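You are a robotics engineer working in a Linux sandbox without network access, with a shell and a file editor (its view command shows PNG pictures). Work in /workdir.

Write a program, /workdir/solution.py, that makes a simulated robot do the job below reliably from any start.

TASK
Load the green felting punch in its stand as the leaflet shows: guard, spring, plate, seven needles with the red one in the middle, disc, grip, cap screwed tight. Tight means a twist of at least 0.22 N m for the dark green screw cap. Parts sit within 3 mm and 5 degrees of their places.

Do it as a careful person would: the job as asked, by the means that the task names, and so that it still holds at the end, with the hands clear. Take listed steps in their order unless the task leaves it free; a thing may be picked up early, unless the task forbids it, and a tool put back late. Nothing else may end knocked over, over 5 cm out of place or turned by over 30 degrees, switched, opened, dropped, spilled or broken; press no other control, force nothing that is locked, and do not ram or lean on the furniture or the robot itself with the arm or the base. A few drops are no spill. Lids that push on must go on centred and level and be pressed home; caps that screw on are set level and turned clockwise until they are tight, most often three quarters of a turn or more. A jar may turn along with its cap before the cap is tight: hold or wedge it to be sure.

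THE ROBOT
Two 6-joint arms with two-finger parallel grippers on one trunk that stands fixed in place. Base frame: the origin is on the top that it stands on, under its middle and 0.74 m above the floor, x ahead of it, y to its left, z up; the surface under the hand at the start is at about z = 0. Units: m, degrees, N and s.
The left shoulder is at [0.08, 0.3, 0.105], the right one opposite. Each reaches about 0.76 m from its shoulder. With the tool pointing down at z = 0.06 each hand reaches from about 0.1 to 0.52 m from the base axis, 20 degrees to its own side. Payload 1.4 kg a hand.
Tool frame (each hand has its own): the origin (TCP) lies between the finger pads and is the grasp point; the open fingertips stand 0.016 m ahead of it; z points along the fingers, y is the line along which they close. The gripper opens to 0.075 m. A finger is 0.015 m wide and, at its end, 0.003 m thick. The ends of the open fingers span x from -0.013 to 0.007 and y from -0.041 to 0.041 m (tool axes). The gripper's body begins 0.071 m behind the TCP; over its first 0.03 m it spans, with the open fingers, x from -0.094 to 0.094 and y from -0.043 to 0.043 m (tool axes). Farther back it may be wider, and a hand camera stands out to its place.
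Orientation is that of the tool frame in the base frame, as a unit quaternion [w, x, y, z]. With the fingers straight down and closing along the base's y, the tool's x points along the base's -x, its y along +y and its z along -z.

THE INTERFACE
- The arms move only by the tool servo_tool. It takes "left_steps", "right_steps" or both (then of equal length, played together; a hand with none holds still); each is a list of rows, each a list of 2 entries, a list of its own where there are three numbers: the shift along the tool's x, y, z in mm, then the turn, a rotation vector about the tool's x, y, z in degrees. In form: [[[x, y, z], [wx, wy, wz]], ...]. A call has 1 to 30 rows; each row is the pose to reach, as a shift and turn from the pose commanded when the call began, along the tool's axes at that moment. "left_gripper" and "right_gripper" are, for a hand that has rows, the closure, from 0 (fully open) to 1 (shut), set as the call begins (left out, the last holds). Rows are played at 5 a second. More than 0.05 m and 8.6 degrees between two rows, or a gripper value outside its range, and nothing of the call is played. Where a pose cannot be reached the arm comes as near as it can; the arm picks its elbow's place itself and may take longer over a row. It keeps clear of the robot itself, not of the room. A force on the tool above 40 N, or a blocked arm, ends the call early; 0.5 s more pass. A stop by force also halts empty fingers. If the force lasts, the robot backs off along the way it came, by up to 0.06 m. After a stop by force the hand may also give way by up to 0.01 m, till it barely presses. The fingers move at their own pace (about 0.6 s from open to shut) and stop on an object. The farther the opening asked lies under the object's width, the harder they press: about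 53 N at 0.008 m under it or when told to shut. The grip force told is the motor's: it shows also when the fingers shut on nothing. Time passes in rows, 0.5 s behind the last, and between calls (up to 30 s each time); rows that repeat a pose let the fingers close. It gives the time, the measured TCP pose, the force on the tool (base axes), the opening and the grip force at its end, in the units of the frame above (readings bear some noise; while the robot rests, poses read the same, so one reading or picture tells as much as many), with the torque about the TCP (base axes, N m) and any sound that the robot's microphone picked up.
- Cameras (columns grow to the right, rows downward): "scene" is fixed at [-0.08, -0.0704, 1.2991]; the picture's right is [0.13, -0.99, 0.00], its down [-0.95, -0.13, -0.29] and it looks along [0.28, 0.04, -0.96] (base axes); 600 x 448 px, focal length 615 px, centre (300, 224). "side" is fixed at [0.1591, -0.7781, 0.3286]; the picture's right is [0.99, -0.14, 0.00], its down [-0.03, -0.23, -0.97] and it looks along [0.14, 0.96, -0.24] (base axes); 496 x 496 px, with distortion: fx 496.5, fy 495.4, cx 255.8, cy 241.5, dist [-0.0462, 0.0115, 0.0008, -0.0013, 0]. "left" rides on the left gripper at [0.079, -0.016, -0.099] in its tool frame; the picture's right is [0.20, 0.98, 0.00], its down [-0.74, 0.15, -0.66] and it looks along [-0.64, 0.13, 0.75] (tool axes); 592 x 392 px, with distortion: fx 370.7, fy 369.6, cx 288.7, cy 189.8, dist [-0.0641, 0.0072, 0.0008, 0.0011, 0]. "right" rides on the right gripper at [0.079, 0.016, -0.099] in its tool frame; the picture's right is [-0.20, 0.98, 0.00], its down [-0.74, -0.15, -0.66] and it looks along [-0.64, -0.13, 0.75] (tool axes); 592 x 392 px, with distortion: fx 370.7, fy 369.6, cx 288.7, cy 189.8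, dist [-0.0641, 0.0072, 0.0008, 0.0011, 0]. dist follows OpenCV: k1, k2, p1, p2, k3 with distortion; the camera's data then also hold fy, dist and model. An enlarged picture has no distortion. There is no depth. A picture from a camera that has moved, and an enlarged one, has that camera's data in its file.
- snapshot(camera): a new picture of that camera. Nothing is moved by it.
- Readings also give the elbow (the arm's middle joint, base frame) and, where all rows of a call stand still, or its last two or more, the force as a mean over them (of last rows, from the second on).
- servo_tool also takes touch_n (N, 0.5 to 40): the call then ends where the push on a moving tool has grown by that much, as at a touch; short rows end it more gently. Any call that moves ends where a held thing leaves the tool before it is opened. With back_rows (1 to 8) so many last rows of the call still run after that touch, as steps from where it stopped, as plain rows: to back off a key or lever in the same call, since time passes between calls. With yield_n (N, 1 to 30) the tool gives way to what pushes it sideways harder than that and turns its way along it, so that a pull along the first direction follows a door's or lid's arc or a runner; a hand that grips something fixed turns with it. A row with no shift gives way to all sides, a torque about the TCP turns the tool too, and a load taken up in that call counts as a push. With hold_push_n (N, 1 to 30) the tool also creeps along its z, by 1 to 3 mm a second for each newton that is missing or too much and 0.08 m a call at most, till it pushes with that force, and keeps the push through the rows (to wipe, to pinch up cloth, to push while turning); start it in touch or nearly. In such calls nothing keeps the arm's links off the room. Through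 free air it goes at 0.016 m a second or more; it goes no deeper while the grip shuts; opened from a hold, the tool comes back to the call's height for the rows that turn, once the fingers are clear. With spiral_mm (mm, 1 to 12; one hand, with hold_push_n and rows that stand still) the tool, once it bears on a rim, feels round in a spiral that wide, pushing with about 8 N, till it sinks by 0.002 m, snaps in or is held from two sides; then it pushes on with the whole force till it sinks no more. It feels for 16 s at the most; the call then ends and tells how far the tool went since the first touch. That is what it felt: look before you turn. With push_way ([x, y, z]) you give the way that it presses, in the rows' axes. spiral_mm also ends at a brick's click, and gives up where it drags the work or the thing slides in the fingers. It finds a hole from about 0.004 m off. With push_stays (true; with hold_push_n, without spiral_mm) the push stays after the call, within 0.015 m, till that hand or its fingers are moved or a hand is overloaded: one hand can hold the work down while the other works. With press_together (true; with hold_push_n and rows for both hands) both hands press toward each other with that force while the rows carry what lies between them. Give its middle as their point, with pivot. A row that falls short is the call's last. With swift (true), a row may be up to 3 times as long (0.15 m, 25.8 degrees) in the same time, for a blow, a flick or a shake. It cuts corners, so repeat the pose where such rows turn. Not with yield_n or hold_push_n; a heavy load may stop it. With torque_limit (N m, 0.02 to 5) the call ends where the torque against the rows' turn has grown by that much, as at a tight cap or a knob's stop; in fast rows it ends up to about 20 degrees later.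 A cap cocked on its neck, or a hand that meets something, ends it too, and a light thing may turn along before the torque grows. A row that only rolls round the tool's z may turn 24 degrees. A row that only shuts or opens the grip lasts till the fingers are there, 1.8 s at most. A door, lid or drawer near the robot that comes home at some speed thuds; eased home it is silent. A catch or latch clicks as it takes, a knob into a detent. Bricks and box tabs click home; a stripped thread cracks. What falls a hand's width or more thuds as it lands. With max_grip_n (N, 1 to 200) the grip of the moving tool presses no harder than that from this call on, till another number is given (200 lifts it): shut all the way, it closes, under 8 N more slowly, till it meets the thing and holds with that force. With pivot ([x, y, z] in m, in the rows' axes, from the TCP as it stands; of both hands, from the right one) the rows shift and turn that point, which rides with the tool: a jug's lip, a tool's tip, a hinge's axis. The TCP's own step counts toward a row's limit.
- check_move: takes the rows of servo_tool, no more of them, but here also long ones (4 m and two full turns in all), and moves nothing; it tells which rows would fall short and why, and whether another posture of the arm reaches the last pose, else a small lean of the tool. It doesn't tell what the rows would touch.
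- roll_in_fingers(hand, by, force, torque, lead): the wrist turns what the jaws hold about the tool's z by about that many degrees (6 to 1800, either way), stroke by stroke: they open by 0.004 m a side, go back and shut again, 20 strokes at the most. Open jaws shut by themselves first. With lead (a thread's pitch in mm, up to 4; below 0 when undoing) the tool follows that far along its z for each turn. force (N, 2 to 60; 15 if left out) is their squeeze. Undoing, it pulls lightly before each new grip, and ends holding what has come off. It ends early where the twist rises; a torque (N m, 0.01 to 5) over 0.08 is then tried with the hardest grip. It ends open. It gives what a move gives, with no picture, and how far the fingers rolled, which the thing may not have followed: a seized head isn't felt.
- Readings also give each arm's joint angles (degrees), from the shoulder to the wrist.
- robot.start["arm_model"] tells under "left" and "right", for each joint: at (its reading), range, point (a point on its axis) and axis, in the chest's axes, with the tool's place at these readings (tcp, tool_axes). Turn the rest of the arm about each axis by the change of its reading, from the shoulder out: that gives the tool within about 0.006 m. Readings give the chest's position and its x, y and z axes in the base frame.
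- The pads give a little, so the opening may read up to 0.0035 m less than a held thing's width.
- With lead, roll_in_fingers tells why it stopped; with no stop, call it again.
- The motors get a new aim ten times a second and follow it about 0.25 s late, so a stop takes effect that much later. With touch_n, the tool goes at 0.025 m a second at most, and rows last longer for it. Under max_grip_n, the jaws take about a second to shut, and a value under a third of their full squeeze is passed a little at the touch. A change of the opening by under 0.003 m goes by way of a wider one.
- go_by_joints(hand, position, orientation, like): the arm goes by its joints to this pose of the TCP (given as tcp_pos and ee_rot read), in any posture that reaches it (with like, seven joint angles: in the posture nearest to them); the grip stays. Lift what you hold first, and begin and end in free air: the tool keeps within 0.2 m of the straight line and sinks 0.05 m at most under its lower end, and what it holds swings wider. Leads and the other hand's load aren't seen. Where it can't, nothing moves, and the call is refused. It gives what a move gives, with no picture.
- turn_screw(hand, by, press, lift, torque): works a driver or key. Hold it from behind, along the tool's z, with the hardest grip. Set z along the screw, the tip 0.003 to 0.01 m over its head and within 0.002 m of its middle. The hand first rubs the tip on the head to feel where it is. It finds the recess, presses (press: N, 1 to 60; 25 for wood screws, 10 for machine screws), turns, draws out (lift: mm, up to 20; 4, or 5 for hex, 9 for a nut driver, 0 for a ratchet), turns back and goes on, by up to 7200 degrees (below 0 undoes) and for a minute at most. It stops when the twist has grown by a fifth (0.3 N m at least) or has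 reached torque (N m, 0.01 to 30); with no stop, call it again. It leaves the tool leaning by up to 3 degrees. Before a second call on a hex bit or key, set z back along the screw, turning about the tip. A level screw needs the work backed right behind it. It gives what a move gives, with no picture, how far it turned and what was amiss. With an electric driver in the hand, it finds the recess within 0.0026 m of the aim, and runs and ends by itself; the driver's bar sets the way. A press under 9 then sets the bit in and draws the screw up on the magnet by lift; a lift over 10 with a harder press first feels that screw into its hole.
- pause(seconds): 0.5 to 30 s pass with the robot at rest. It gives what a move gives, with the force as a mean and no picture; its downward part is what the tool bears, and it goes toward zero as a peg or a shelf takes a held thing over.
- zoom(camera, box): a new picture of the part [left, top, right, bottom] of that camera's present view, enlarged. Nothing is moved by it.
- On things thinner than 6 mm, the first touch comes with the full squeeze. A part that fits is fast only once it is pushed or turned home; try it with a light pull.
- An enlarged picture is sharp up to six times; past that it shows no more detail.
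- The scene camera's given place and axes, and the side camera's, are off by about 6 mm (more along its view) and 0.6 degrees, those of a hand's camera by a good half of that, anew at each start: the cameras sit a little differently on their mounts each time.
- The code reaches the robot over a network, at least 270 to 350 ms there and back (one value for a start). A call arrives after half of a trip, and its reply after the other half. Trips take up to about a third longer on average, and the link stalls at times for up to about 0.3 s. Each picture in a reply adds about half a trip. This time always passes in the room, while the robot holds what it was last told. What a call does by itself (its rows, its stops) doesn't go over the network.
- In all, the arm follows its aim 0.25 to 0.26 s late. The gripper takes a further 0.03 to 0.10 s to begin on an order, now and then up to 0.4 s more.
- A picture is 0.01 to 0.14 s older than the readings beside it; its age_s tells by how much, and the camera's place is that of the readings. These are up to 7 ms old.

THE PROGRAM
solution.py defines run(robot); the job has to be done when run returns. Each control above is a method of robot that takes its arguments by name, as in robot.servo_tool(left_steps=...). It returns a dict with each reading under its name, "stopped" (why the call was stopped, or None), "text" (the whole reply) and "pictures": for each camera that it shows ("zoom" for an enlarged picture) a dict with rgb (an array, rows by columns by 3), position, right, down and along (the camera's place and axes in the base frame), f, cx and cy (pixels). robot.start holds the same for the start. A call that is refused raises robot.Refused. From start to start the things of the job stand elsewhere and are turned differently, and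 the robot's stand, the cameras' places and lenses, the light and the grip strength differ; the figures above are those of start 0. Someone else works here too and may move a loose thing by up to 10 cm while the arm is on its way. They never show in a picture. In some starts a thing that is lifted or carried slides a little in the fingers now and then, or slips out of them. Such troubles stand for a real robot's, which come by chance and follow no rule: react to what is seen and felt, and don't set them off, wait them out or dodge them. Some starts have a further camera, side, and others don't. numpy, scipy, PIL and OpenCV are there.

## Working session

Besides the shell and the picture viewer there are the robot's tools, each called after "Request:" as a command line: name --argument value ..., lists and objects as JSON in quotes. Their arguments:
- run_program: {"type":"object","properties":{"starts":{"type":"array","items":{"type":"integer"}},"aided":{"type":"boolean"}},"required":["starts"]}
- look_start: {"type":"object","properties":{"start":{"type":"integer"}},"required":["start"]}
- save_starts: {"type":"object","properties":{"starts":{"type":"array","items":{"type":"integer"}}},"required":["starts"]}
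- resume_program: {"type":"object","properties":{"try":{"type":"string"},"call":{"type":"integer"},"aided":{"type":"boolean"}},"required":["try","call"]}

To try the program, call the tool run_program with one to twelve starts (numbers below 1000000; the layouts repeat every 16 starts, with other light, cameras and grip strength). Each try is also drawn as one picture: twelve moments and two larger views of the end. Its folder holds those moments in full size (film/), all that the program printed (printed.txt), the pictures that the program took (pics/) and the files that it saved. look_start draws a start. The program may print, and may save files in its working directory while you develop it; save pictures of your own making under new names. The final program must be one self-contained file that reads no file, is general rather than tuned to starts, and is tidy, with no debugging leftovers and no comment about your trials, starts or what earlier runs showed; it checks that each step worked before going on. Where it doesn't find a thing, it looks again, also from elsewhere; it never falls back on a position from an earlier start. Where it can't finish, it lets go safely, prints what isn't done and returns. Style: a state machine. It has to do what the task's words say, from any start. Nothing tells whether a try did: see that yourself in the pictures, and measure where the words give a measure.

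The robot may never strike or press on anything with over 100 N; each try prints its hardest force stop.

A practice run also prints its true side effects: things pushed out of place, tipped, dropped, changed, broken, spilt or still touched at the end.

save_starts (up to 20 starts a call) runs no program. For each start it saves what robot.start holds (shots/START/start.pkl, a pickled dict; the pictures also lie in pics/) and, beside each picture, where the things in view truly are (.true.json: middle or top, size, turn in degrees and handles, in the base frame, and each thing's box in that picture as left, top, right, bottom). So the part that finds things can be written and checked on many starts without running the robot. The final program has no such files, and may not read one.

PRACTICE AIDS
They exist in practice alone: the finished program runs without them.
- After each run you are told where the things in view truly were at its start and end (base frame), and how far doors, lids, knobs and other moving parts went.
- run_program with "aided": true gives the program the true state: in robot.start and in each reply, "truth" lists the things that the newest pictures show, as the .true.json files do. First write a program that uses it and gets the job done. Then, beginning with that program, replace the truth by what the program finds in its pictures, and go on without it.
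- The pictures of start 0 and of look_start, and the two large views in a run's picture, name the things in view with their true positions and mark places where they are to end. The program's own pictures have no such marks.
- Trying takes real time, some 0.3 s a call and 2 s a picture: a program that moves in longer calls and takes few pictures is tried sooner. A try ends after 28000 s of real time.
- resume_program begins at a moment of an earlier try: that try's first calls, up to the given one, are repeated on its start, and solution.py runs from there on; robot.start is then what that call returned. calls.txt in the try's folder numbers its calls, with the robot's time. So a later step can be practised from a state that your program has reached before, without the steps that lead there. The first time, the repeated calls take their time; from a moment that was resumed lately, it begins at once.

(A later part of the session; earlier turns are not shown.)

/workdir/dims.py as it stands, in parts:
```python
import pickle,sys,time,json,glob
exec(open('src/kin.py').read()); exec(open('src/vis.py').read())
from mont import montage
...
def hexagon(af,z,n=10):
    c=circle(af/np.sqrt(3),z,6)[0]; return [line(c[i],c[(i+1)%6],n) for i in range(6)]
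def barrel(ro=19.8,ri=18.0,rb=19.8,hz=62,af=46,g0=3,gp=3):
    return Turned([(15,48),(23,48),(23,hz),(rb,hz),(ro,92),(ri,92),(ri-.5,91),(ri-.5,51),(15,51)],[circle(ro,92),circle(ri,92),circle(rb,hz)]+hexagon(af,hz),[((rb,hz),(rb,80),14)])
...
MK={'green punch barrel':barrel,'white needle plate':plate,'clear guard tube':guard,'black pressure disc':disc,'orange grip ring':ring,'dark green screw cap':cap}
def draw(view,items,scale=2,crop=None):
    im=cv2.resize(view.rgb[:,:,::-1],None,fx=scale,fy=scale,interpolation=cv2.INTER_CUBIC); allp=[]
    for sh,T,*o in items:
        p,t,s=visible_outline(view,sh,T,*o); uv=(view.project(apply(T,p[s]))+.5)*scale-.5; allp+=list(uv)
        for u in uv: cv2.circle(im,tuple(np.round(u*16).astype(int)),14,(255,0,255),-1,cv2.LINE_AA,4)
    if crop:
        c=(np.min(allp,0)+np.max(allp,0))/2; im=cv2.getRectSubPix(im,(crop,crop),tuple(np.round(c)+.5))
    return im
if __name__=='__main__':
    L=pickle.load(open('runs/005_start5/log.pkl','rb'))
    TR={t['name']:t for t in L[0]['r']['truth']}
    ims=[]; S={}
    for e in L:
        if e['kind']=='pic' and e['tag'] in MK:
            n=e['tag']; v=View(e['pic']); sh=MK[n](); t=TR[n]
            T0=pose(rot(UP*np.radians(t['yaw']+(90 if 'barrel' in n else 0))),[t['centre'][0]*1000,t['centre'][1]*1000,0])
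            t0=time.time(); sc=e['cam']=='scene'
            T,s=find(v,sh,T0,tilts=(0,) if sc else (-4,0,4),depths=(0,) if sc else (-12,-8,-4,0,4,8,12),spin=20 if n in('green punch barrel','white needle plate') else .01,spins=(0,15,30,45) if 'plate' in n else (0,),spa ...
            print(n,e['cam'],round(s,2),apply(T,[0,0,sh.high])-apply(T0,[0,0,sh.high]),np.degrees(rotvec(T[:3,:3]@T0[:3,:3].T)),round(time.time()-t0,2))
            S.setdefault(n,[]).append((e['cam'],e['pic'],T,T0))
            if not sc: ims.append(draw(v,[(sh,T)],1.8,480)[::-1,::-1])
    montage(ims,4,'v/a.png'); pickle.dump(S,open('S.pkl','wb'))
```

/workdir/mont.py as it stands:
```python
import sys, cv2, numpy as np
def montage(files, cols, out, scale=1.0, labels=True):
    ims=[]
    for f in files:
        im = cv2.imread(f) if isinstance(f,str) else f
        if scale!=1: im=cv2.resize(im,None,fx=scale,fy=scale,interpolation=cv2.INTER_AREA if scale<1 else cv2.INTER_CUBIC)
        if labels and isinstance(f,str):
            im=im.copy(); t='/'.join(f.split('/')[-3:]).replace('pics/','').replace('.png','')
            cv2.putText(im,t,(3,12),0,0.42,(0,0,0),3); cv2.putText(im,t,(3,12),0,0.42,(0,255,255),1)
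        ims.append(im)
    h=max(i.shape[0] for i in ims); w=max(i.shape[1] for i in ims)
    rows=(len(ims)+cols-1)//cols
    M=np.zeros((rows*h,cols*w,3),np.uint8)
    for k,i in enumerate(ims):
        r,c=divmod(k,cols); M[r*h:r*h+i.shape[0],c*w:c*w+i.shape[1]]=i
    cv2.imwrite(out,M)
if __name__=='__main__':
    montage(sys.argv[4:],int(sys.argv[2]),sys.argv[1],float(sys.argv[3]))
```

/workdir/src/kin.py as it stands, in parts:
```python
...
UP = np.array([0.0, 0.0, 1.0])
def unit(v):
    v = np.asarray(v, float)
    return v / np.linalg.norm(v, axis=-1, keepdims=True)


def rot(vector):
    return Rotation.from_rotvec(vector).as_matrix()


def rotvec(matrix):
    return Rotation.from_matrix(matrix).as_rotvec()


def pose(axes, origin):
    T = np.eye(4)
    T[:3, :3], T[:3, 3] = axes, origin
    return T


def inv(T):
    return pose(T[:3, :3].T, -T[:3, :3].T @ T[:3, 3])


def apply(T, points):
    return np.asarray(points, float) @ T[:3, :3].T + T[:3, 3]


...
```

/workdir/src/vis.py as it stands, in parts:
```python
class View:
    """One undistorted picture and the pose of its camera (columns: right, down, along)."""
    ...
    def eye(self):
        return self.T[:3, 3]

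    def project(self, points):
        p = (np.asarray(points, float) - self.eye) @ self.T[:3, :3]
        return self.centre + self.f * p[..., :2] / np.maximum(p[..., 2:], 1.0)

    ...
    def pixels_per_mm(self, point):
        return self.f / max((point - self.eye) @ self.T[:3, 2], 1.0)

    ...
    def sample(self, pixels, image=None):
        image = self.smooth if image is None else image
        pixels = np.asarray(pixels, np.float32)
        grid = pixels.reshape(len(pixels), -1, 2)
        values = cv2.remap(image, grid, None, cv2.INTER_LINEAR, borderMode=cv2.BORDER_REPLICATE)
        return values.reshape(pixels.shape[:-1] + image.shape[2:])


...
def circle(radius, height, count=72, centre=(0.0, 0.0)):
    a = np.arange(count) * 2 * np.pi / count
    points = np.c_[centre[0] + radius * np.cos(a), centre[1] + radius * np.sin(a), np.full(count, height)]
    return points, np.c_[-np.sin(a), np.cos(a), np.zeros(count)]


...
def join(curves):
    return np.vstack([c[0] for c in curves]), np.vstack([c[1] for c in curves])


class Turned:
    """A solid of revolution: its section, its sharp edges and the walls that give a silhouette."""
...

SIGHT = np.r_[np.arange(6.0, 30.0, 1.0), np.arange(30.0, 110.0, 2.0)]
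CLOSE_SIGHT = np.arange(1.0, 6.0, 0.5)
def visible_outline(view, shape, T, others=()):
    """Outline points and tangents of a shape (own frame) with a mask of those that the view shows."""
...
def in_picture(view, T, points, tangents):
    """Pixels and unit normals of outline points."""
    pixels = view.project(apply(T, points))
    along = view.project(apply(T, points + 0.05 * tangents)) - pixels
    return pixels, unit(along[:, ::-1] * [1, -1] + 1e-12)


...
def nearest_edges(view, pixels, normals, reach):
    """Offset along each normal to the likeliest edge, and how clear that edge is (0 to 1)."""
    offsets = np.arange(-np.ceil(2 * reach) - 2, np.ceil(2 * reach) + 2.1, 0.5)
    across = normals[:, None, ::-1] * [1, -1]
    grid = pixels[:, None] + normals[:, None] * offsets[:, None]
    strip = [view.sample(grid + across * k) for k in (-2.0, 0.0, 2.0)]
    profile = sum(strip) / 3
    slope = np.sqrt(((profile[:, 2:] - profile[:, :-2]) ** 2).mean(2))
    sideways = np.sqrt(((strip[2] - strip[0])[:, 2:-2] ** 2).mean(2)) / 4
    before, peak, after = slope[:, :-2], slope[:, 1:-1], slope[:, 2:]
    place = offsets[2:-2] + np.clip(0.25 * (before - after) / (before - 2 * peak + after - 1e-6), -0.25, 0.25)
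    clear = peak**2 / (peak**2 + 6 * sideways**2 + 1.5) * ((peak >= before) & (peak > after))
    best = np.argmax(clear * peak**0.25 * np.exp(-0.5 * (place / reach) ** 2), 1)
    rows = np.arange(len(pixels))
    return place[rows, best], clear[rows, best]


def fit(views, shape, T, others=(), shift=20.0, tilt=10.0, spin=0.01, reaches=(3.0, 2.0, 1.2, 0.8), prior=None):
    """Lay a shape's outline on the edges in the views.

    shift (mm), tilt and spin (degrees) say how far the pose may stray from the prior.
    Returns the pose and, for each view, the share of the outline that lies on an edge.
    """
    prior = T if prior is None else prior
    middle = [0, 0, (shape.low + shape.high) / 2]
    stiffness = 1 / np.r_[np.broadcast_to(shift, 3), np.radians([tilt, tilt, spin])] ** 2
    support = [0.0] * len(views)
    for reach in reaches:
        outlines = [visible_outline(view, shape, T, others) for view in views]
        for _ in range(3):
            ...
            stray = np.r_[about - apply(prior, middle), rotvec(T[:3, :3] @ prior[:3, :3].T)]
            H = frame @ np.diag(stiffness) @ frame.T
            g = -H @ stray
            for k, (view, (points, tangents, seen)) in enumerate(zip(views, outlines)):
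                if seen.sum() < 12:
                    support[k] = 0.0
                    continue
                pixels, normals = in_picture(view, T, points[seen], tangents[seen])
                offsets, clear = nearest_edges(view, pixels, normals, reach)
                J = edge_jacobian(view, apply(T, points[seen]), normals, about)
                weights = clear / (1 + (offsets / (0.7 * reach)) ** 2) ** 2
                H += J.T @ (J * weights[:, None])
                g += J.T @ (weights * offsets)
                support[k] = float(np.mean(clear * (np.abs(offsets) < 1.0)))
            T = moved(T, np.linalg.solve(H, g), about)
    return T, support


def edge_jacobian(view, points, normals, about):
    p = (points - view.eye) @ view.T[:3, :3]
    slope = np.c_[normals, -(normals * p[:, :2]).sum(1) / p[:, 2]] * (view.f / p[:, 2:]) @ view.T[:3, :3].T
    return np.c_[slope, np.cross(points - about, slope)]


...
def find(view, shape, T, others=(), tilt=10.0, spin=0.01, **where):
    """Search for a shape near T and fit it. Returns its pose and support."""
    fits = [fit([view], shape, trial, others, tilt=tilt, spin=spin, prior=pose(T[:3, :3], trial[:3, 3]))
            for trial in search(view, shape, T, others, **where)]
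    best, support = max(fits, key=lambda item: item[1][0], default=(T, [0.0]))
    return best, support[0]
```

View /workdir/v/a.png

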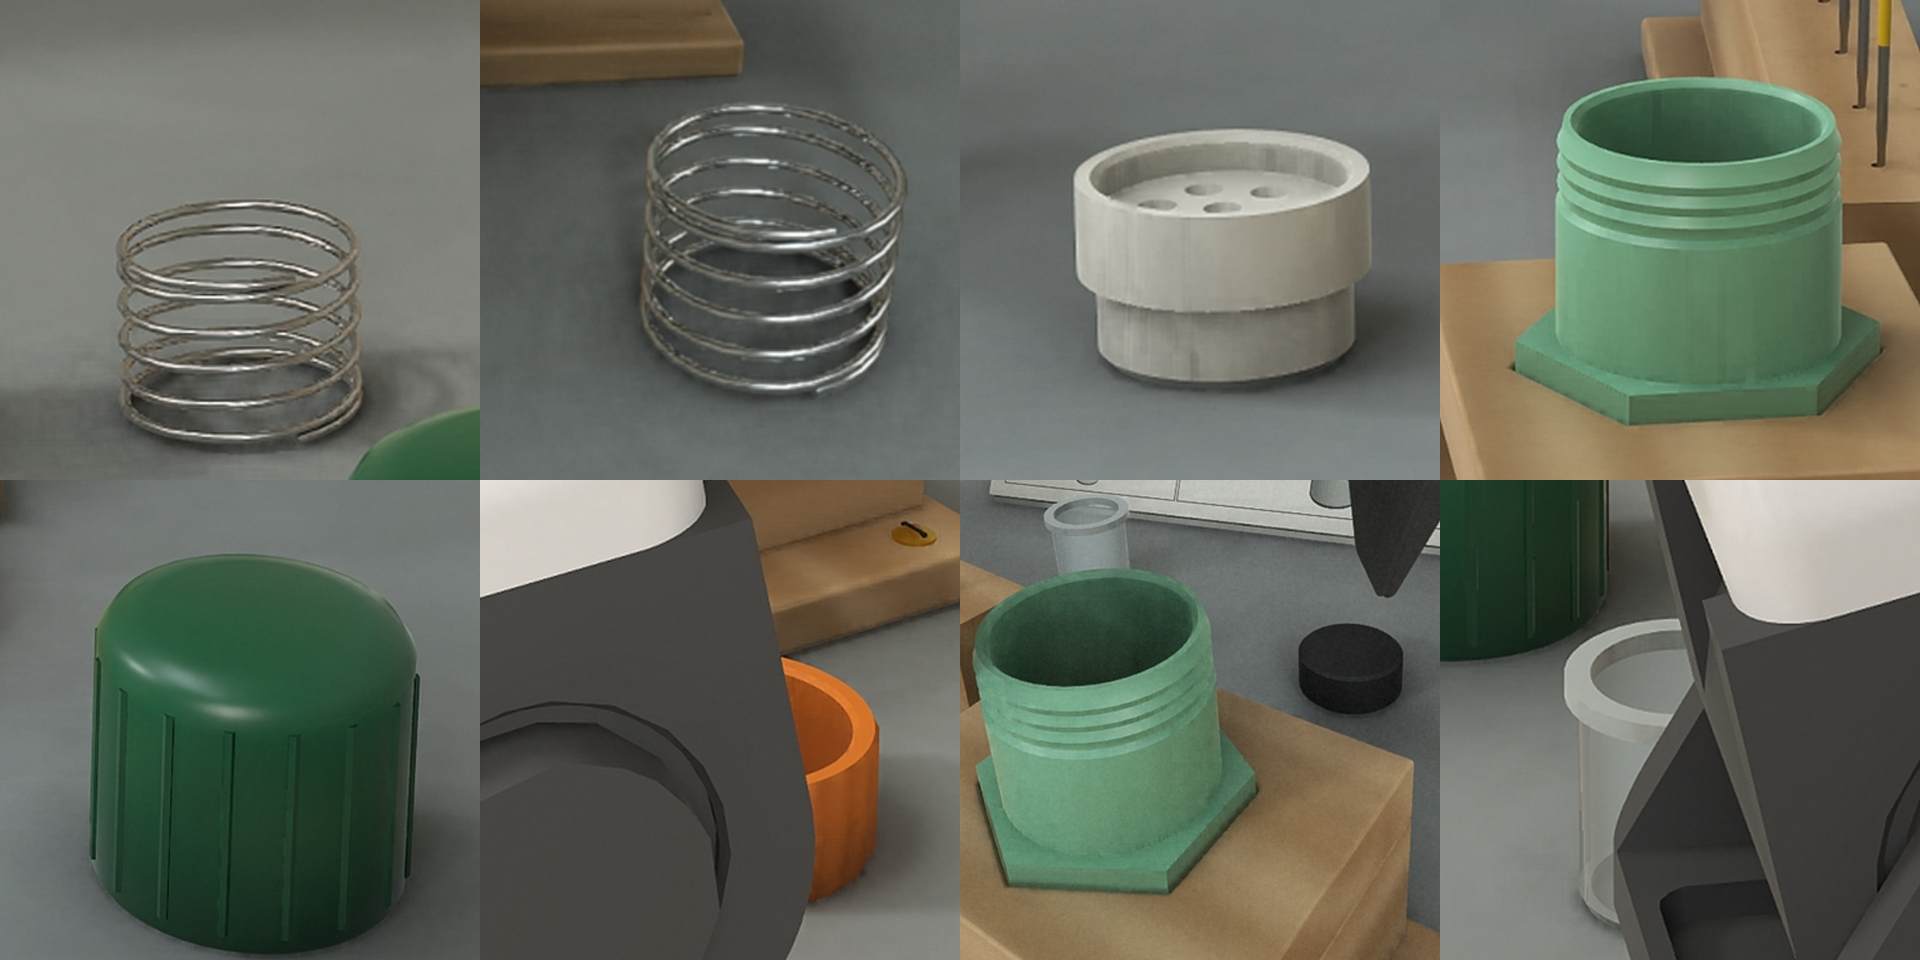

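```bash
cd /workdir; python3 - <<'EOF'
s=open('src/vis.py').read()
s=s.replace('''SIGHT = np.r_''','''class Domed(Turned):
    """A solid of revolution whose top edge is rounded with the given radius."""

    def __init__(self, radius, height, rounding, edges, walls):
        a = np.linspace(0, np.pi / 2, 12)
        arc = np.c_[radius - rounding + rounding * np.cos(a), height - rounding + rounding * np.sin(a)]
        super().__init__([(0, 0), (radius, 0), *arc, (0, height)], edges, walls)
        self.rounding = rounding
        self.core = circle(radius - rounding, height - rounding, 96)[0]

    def outline(self, eye):
        points, tangents, real = super().outline(eye)
        outward, toward = unit(self.core * [1, 1, 0]), eye - self.core
        a, b = (toward * outward).sum(1), toward[:, 2]
        slope = np.arctan2(b, a) - np.arccos(np.minimum(self.rounding / np.hypot(a, b), 1))
        normals = outward * np.cos(slope)[:, None] + UP * np.sin(slope)[:, None]
        rim = self.core + self.rounding * normals
        dome = (rim, unit(np.cross(normals, eye - rim)))
        return (*join([(points, tangents), dome]), np.r_[real, (slope > 0) & (slope < np.pi / 2)])


class Wire:
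    """A round wire along a curve; it shows as two edges and hides next to nothing."""

    edges = (np.zeros((0, 3)), np.zeros((0, 3)))

    def __init__(self, points, tangents, radii):
        self.points, self.tangents = points, tangents
        self.radii = np.broadcast_to(radii, len(points))
        self.low, self.high = (points[:, 2] - self.radii).min(), (points[:, 2] + self.radii).max()
        self.radius = (np.hypot(*points[:, :2].T) + self.radii).max()

    def contains(self, points):
        return np.zeros(points.shape[:-1], bool)

    def outline(self, eye):
        aside = unit(np.cross(self.tangents, eye - self.points)) * self.radii[:, None]
        points, tangents = join([(self.points + aside, self.tangents), (self.points - aside, self.tangents)])
        return points, tangents, np.ones(len(points), bool)


SIGHT = np.r_''',1)
open('src/vis.py','w').write(s)
s=open('dims.py').read()
a=s.index('def barrel'); b=s.index('def draw')
s=s[:a]+'''def barrel(ro=19.6,ri=17.9,rb=20.5,hz=62,af=46,g0=88,gp=2.8,rg=20.5,h=92):
    return Turned([(15,48),(23,48),(23,hz),(rb,hz),(rb,h-2.5),(ro,h),(ri,h),(ri,51),(15,51)],[circle(ro,h),circle(ri,h)]+[circle(rg,g0-gp*k,48) for k in range(3)]+hexagon(af,hz),[((rb,hz),(rb,80),14)])
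def plate(ro=19.5,ri=17.5,rs=17.2,hs=12,fz=20,hp=9,hr=2.6,hb=1.5,h=25):
    holes=[(0,0)]+list(circle(hp,0,6)[0][:,:2])
    return Turned([(0,0),(rs-1.5,0),(rs,hb),(rs,hs),(ro,hs),(ro,h),(ri,h),(ri-.3,fz),(0,fz)],[circle(ro,h),circle(ri,h),circle(ro,hs),circle(rs,hb)]+[circle(hr,fz,16,c) for c in holes],[((ro,hs),(ro,h),10),((rs,2),(rs,hs),8)])
def guard(rf=17,ri=13.3,ro=14.8,hf=32,h=35):
    return Turned([(ri,0),(ro,0),(ro,hf),(rf,hf),(rf,h),(ri,h)],[circle(rf,h),circle(ri,h),circle(rf,hf),circle(ri,hf),circle(ro,0)],[((ro,0),(ro,hf),22)])
def disc(ro=16.5,rt=15.5,hc=13,hb=0.5,h=14):
    return Turned([(0,0),(ro,hb),(ro,hc),(rt,h),(0,h)],[circle(rt,h),circle(ro,hc),circle(ro,hb)],[((ro,1),(ro,13),10)])
def ring(ro=24.7,rt=24.3,ri=21,rc=22,hb=0.3,h=20,hi=1):
    return Turned([(ri,hi),(rc,0),(ro,hb),(ro,h-1.5),(rt,h),(rc,h),(ri,h-1)],[circle(rt,h),circle(rc,h),circle(ro,hb),circle(ri,hi)],[((ro,1),(ro,19),12)])
def cap(ro=23.7,rw=23.9,fr=8,h=44):
    return Domed(ro,h,fr,[circle(ro,0)],[((rw,2),(rw,32),16)])
def spring(r=15.8,w=.7,a=.6,e=.5,z0=.7,h=23.3):
    def f(u): return np.c_[r*np.cos(2*np.pi*u),r*np.sin(2*np.pi*u),np.interp(u,[0,a,6-a,6],[z0,z0+e,h-e,h])]
    u=np.linspace(0,6,240); return Wire(f(u),unit(f(u+.001)-f(u-.001)),w)
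MK={'green punch barrel':barrel,'white needle plate':plate,'clear guard tube':guard,'black pressure disc':disc,'orange grip ring':ring,'dark green screw cap':cap,'guard spring':spring}
'''+s[b:s.index("if __name__")]+'''if __name__=='__main__':
  import inspect
  S={}
  for run in ('005_start5','006_start0','006_start8','006_start14'):
    L=pickle.load(open(f'runs/{run}/log.pkl','rb'))
    TR={t['name']:t for t in L[0]['r']['truth']}
    for e in L:
        if e['kind']=='pic' and e['tag'] in MK:
            n=e['tag']; v=View(e['pic']); sh=MK[n](); t=TR[n]
            for x in e['truth'] or []:
                if x['name']==n: t=x
            T0=pose(rot(UP*np.radians(t['yaw']+(90 if 'barrel' in n else 0))),[t['centre'][0]*1000,t['centre'][1]*1000,0])
            sc=e['cam'] in('scene','side'); spin=20 if n in('green punch barrel','white needle plate','guard spring') else .01
            T,s=find(v,sh,T0,tilts=(0,) if sc else (-4,0,4),depths=(0,) if sc else (-8,-4,0,4,8),spin=spin,span=20,tilt=.5 if sc else 10)
            if s>.3: S.setdefault(n,[]).append([e['cam'],v,T,T0,spin,run])
  ims=[]
  for n,V in S.items():
    d={k:p.default for k,p in inspect.signature(MK[n]).parameters.items()}; ks=[k for k in d if not (k=='h' and n in('green punch barrel','white needle plate','black pressure disc','orange grip ring','guard spring'))]
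    for it in range(10):
        sh=MK[n](**d); shs=[MK[n](**{**d,k:d[k]+.01}) for k in ks]; A=np.eye(len(ks))*1.; b=np.zeros(len(ks)); sup=[]
        reach=2.5 if it<3 else 1.5 if it<6 else .9
        for x in V:
            cam,v,T,T0,spin,_=x; sc=cam in('scene','side')
            T,s=fit([v],sh,T,spin=spin,reaches=(reach,),prior=pose(T[:3,:3],T0[:3,3]),shift=15); x[2]=T; sup.append(s[0])
            p,t,m=visible_outline(v,sh,T); uv,nn=in_picture(v,T,p[m],t[m]); o,c=nearest_edges(v,uv,nn,reach); w=c/(1+(o/(.7*reach))**2)**2
            ab=apply(T,[0,0,sh.high]); Jp=edge_jacobian(v,apply(T,p[m]),nn,ab)
            Jd=np.array([((v.project(apply(T,s2.outline(apply(inv(T),v.eye))[0][m]))-uv)*nn).sum(1)/.01 for s2 in shs]).T
            P=np.diag(1/np.r_[5,5,5,np.radians([.5,.5,.5] if sc else [5,5,5])]**2); st=np.r_[ab-apply(T0,[0,0,sh.high]),0,0,0]
            Hpp=Jp.T@(Jp*w[:,None])+P; Hpd=Jp.T@(Jd*w[:,None]); gp=Jp.T@(w*o)-P@st
            A+=Jd.T@(Jd*w[:,None])-Hpd.T@np.linalg.solve(Hpp,Hpd); b+=Jd.T@(w*o)-Hpd.T@np.linalg.solve(Hpp,gp)
        for k,s in zip(ks,np.linalg.solve(A,b)): d[k]+=s
    print(n,{k:round(float(x),2) for k,x in d.items()},len(V),np.round(np.percentile(sup,[10,50,90]),2))
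    H=[x for x in V if x[0] in('left','right')]
    for x in (H[-1],)+((H[1],) if 'barrel' in n else ()): ims.append(draw(x[1],[(sh,x[2])],1.8,480)[::-1,::-1])
  montage(ims,4,'v/a.png')
  pickle.dump({n:[(x[0],x[1].T,x[2],x[3],x[5]) for x in V] for n,V in S.items()},open('S.pkl','wb'))
'''
open('dims.py','w').write(s)
EOF
time python3 dims.py
```

```text
white needle plate {'ro': 19.62, 'ri': 17.54, 'rs': 17.12, 'hs': 11.95, 'fz': 20.0, 'hp': 9.0, 'hr': 2.57, 'hb': 1.45, 'h': 25.0} 11 [0.82 0.86 0.88]
guard spring {'r': 15.39, 'w': 0.59, 'a': 0.7, 'e': 0.69, 'z0': 1.09, 'h': 23.3} 21 [0.49 0.53 0.59]
clear guard tube {'rf': 17.02, 'ri': 13.19, 'ro': 14.97, 'hf': 32.26, 'h': 35.33} 13 [0.77 0.79 0.84]
black pressure disc {'ro': 16.37, 'rt': 15.37, 'hc': 12.93, 'hb': 0.93, 'h': 14.0} 16 [0.8  0.84 0.86]
orange grip ring {'ro': 25.27, 'rt': 24.45, 'ri': 20.93, 'rc': 21.89, 'hb': 0.92, 'h': 20.0, 'hi': 0.92} 12 [0.72 0.77 0.81]
dark green screw cap {'ro': 24.46, 'rw': 24.41, 'fr': 7.9, 'h': 43.86} 19 [0.7  0.74 0.87]
green punch barrel {'ro': 19.49, 'ri': 18.25, 'rb': 20.55, 'hz': 61.51, 'af': 46.1, 'g0': 88.21, 'gp': 2.91, 'rg': 20.59, 'h': 92.0} 20 [0.5  0.6  0.69]
real	0m16.626s
user	0m16.348s
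sys	0m0.448s
```

View /workdir/v/a.png

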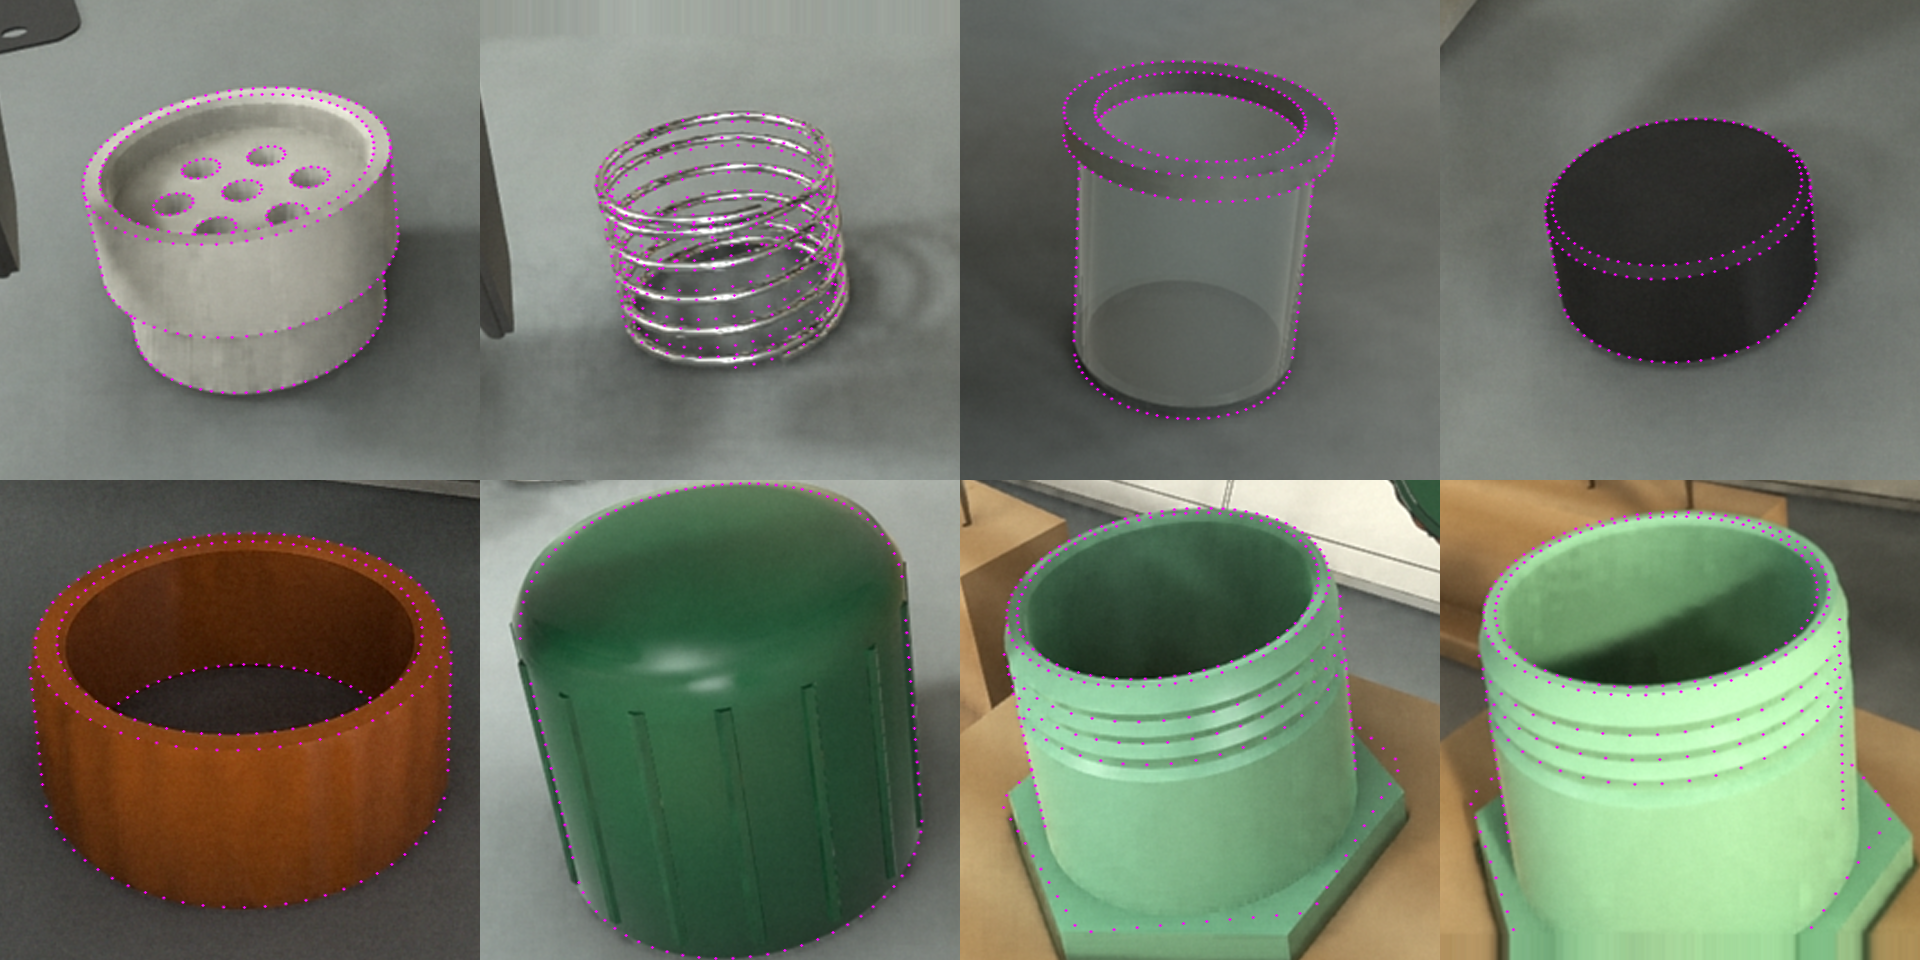

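```bash
cd /workdir; cat > t6.py <<'EOF'
from dims import *
out=[]
for run in ('006_start14','006_start8'):
  L=pickle.load(open(f'runs/{run}/log.pkl','rb'))
  for e in L:
    if e['kind']=='pic' and e['tag']=='guard spring' and e['cam']=='side':
        t=[x for x in L[0]['r']['truth'] if x['name']=='guard spring'][0]; v=View(e['pic'])
        T0=pose(rot(UP*np.radians(t['yaw'])),[t['centre'][0]*1000,t['centre'][1]*1000,0])
        T,s=find(v,spring(),T0,depths=(0,),tilt=.01)
        a,z=np.meshgrid(np.radians(np.arange(0,360,.4)),np.arange(26,-2,-.1))
        P=np.stack([15.7*np.cos(a),15.7*np.sin(a),z],-1)
        im=v.sample(v.project(apply(T,P)),v.rgb)[:,:,::-1].copy()
        for k in range(0,26,2): cv2.putText(im,str(k),(0,int((26-k)*10)+3),0,.35,(0,255,255)); im[int((26-k)*10),20::10]=(0,255,255)
        for k in range(0,360,90): im[::5,int(k/.4)]=(0,0,255)
        ey=apply(inv(T),v.eye); print(np.degrees(np.arctan2(ey[1],ey[0])),s)
        out.append(im)
montage(out,2,'v/a.png')
EOF
python3 t6.py
```

```text
-27.60274136377258 0.5098532438278198
66.80857387833525 0.46593430638313293
```

View /workdir/v/a.png

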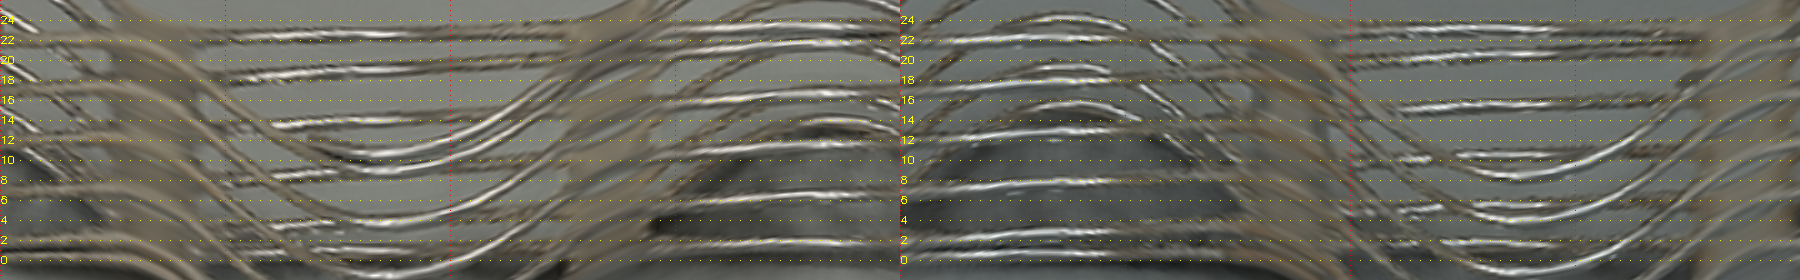

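```bash
cd /workdir; python3 - <<'EOF'
s=open('src/vis.py').read()
s=s.replace('''def fit(views, shape, T, others=(), shift=20.0, tilt=10.0, spin=0.01, reaches=(3.0, 2.0, 1.2, 0.8), prior=None):''','''def fit(views, shape, T, others=(), shift=20.0, tilt=10.0, spin=0.01, reaches=(1.3, 0.7, 0.35, 0.15), prior=None):''')
s=s.replace('''    shift (mm), tilt and spin (degrees) say how far the pose may stray from the prior.
''','''    shift (mm), tilt and spin (degrees) say how far the pose may stray from the prior,
    and reaches (mm) how far edges are sought in each round.
''')
s=s.replace('''                offsets, clear = nearest_edges(view, pixels, normals, reach)
                J = edge_jacobian(view, apply(T, points[seen]), normals, about)
                weights = clear / (1 + (offsets / (0.7 * reach)) ** 2) ** 2
''','''                width = max(reach * view.pixels_per_mm(about), 0.6 + reach)
                offsets, clear = nearest_edges(view, pixels, normals, width)
                J = edge_jacobian(view, apply(T, points[seen]), normals, about)
                weights = clear / (1 + (offsets / (0.9 * width)) ** 2) ** 2
''')
s=s.replace("clear * peak**0.25 *","clear * peak**0.4 *")
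open('src/vis.py','w').write(s)
s=open('dims.py').read()
a=s.index('def barrel'); b=s.index('def plate')
s=s[:a]+'''def barrel(ro=19.4,ri=18.3,r2=17.5,z2=91,rb=20.6,hz=62,af=46,g0=88.5,gp=2.9,rg=20.5,h=92):
    return Turned([(15,48),(23,48),(23,hz),(rb,hz),(rb,g0),(ro,h),(ri,h),(r2,z2),(r2,51),(15,51)],[circle(ro,h),circle(ri,h),circle(r2,z2)]+[circle(rg,g0-gp*k,48) for k in range(3)]+hexagon(af,hz),[((rb,hz),(rb,80),14)])
'''+s[b:]
s=s.replace("r=15.8,w=.7,a=.6,e=.5,z0=.7,h=23.3","r=15.7,w=.6,a=1,e=1.2,z0=.6,h=23.4").replace("ro=23.7,rw=23.9","ro=24.4,rw=24.4").replace("hb=0.5,h=14","hb=1,h=14").replace("ro=24.7,rt=24.3,ri=21,rc=22,hb=0.3","ro=25.2,rt=24.4,ri=21,rc=22,hb=1")
open('dims.py','w').write(s)
EOF
time python3 dims.py; cat > t7.py <<'EOF'
from dims import *
S=pickle.load(open('S.pkl','rb'))
rows=[]
for n,V in S.items():
    for cam,Tc,T,T0,run in V:
        if cam in('left','right') and run in('006_start0','006_start8'):
            hi=MK[n]().high
            rows.append((run,cam,n.split()[-1],round(float(np.degrees(np.arcsin(-Tc[2,2])))),apply(T,[0,0,hi])-apply(T0,[0,0,hi]),np.degrees(rotvec(T[:3,:3]@T0[:3,:3].T))))
for r in sorted(rows,key=lambda r:(r[0],r[1],r[3]>35)): print(*r)
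EOF
python3 t7.py
```

```text
white needle plate {'ro': 19.62, 'ri': 17.53, 'rs': 17.12, 'hs': 11.96, 'fz': 20.01, 'hp': 9.0, 'hr': 2.57, 'hb': 1.45, 'h': 25.0} 11 [0.78 0.81 0.85]
guard spring {'r': 15.19, 'w': 0.43, 'a': 1.04, 'e': 1.23, 'z0': 1.13, 'h': 23.4} 21 [0.37 0.41 0.51]
clear guard tube {'rf': 17.08, 'ri': 13.24, 'ro': 15.02, 'hf': 30.59, 'h': 33.66} 13 [0.73 0.82 0.87]
black pressure disc {'ro': 16.7, 'rt': 16.7, 'hc': 14.0, 'hb': 1.57, 'h': 14.0} 16 [0.79 0.9  0.93]
orange grip ring {'ro': 25.2, 'rt': 24.38, 'ri': 20.89, 'rc': 21.82, 'hb': 1.53, 'h': 20.0, 'hi': 0.89} 12 [0.33 0.72 0.82]
dark green screw cap {'ro': 24.48, 'rw': 24.51, 'fr': 6.4, 'h': 43.14} 19 [0.61 0.74 0.85]
green punch barrel {'ro': 19.48, 'ri': 18.4, 'r2': 17.6, 'z2': 90.93, 'rb': 20.63, 'hz': 59.82, 'af': 46.32, 'g0': 88.93, 'gp': 3.02, 'rg': 20.39, 'h': 92.0} 20 [0.48 0.75 0.79]
006_start0 left spring 20 [-4.14 -2.87  3.53] [-2.48  2.48  9.73]
006_start0 left tube 21 [ 4.33 -1.66  1.05] [-2.74  0.41 -0.01]
006_start0 left barrel 21 [ 2.71 -4.23  2.03] [-2.61  1.76  0.81]
006_start0 left spring 44 [-6.07 -0.28 -2.45] [-13.07  -1.57  13.64]
006_start0 left tube 44 [ 2.19 -1.6  -2.27] [-2.28  0.49 -0.01]
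006_start0 left barrel 37 [ 1.78 -3.16 -0.81] [-2.35  1.61  1.42]
006_start0 right spring 20 [-14.72  11.69  21.09] [ 10.09 -10.52  69.74]
006_start0 right disc 21 [ 0.65 16.14 11.49] [ 2.95 -4.7  -0.  ]
006_start0 right ring 20 [-1.05 11.44 12.6 ] [ 2.2  -3.84  0.01]
006_start0 right cap 20 [ 3.15  3.71 10.87] [ 0.01 -0.46 -0.  ]
006_start0 right barrel 20 [-2.96 15.62 13.55] [ 3.37 -3.31 -1.63]
006_start0 right spring 44 [-13.06  17.81  13.02] [ 12.16   1.07 -43.64]
006_start0 right disc 44 [ 1.69 16.62  2.11] [ 1.65 -4.45  0.  ]
006_start0 right ring 44 [ 1.75 11.74  4.35] [ 1.47 -4.39  0.01]
006_start0 right cap 44 [2.86 3.61 3.37] [-0.74 -4.65 -0.  ]
006_start0 right barrel 37 [-2.22 16.68  7.68] [ 2.79 -3.78 -1.51]
006_start8 left spring 20 [ 0.3  -8.29  7.11] [-2.14  0.21  7.52]
006_start8 left tube 21 [  1.09 -14.26   9.41] [-2.58  1.21 -0.  ]
006_start8 left disc 21 [  7.72 -10.09   2.58] [-2.71 -1.02  0.01]
006_start8 left cap 21 [  0.66 -13.93   5.92] [-2.54  0.17  0.02]
006_start8 left barrel 21 [  4.64 -11.63   6.22] [-2.24  0.61 -1.94]
006_start8 left spring 44 [-0.48 -9.55  3.7 ] [-2.68  0.85  3.95]
006_start8 left tube 44 [  0.24 -13.3    4.44] [-2.44  2.26 -0.02]
006_start8 left disc 44 [  5.35 -10.26  -4.63] [-2.83  0.32  0.  ]
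006_start8 left cap 44 [ -0.75 -12.84   1.28] [-3.35  0.99 -0.  ]
006_start8 left barrel 37 [  3.78 -11.34   1.86] [-2.54  1.15 -1.6 ]
006_start8 right spring 21 [-3.35 -7.13  3.75] [ 1.39  3.87 -4.61]
006_start8 right disc 22 [ 0.6   2.05 -3.93] [ 2.56  2.72 -0.02]
006_start8 right ring 20 [ 0.45  0.02 -1.77] [ 2.75  2.92 -0.01]
006_start8 right cap 20 [-0.58 -2.48  0.23] [-2.31  6.72  0.13]
006_start8 right barrel 20 [-1.51 -2.38 -1.19] [ 1.56  3.97 -5.69]
006_start8 right spring 44 [-3.85 -9.    7.23] [-0.21  1.22  8.77]
006_start8 right disc 44 [-0.82 -1.17 -2.89] [ 0.23  1.63 -0.  ]
006_start8 right ring 43 [-0.57 -1.68 -0.34] [ 0.34  1.76 -0.01]
006_start8 right cap 43 [-1.88 -6.22  2.37] [-0.06  1.29  0.  ]
006_start8 right barrel 36 [-1.51 -3.7  -0.54] [ 0.28  2.56 -6.72]
real	0m23.169s
user	0m23.004s
sys	0m0.330s
```

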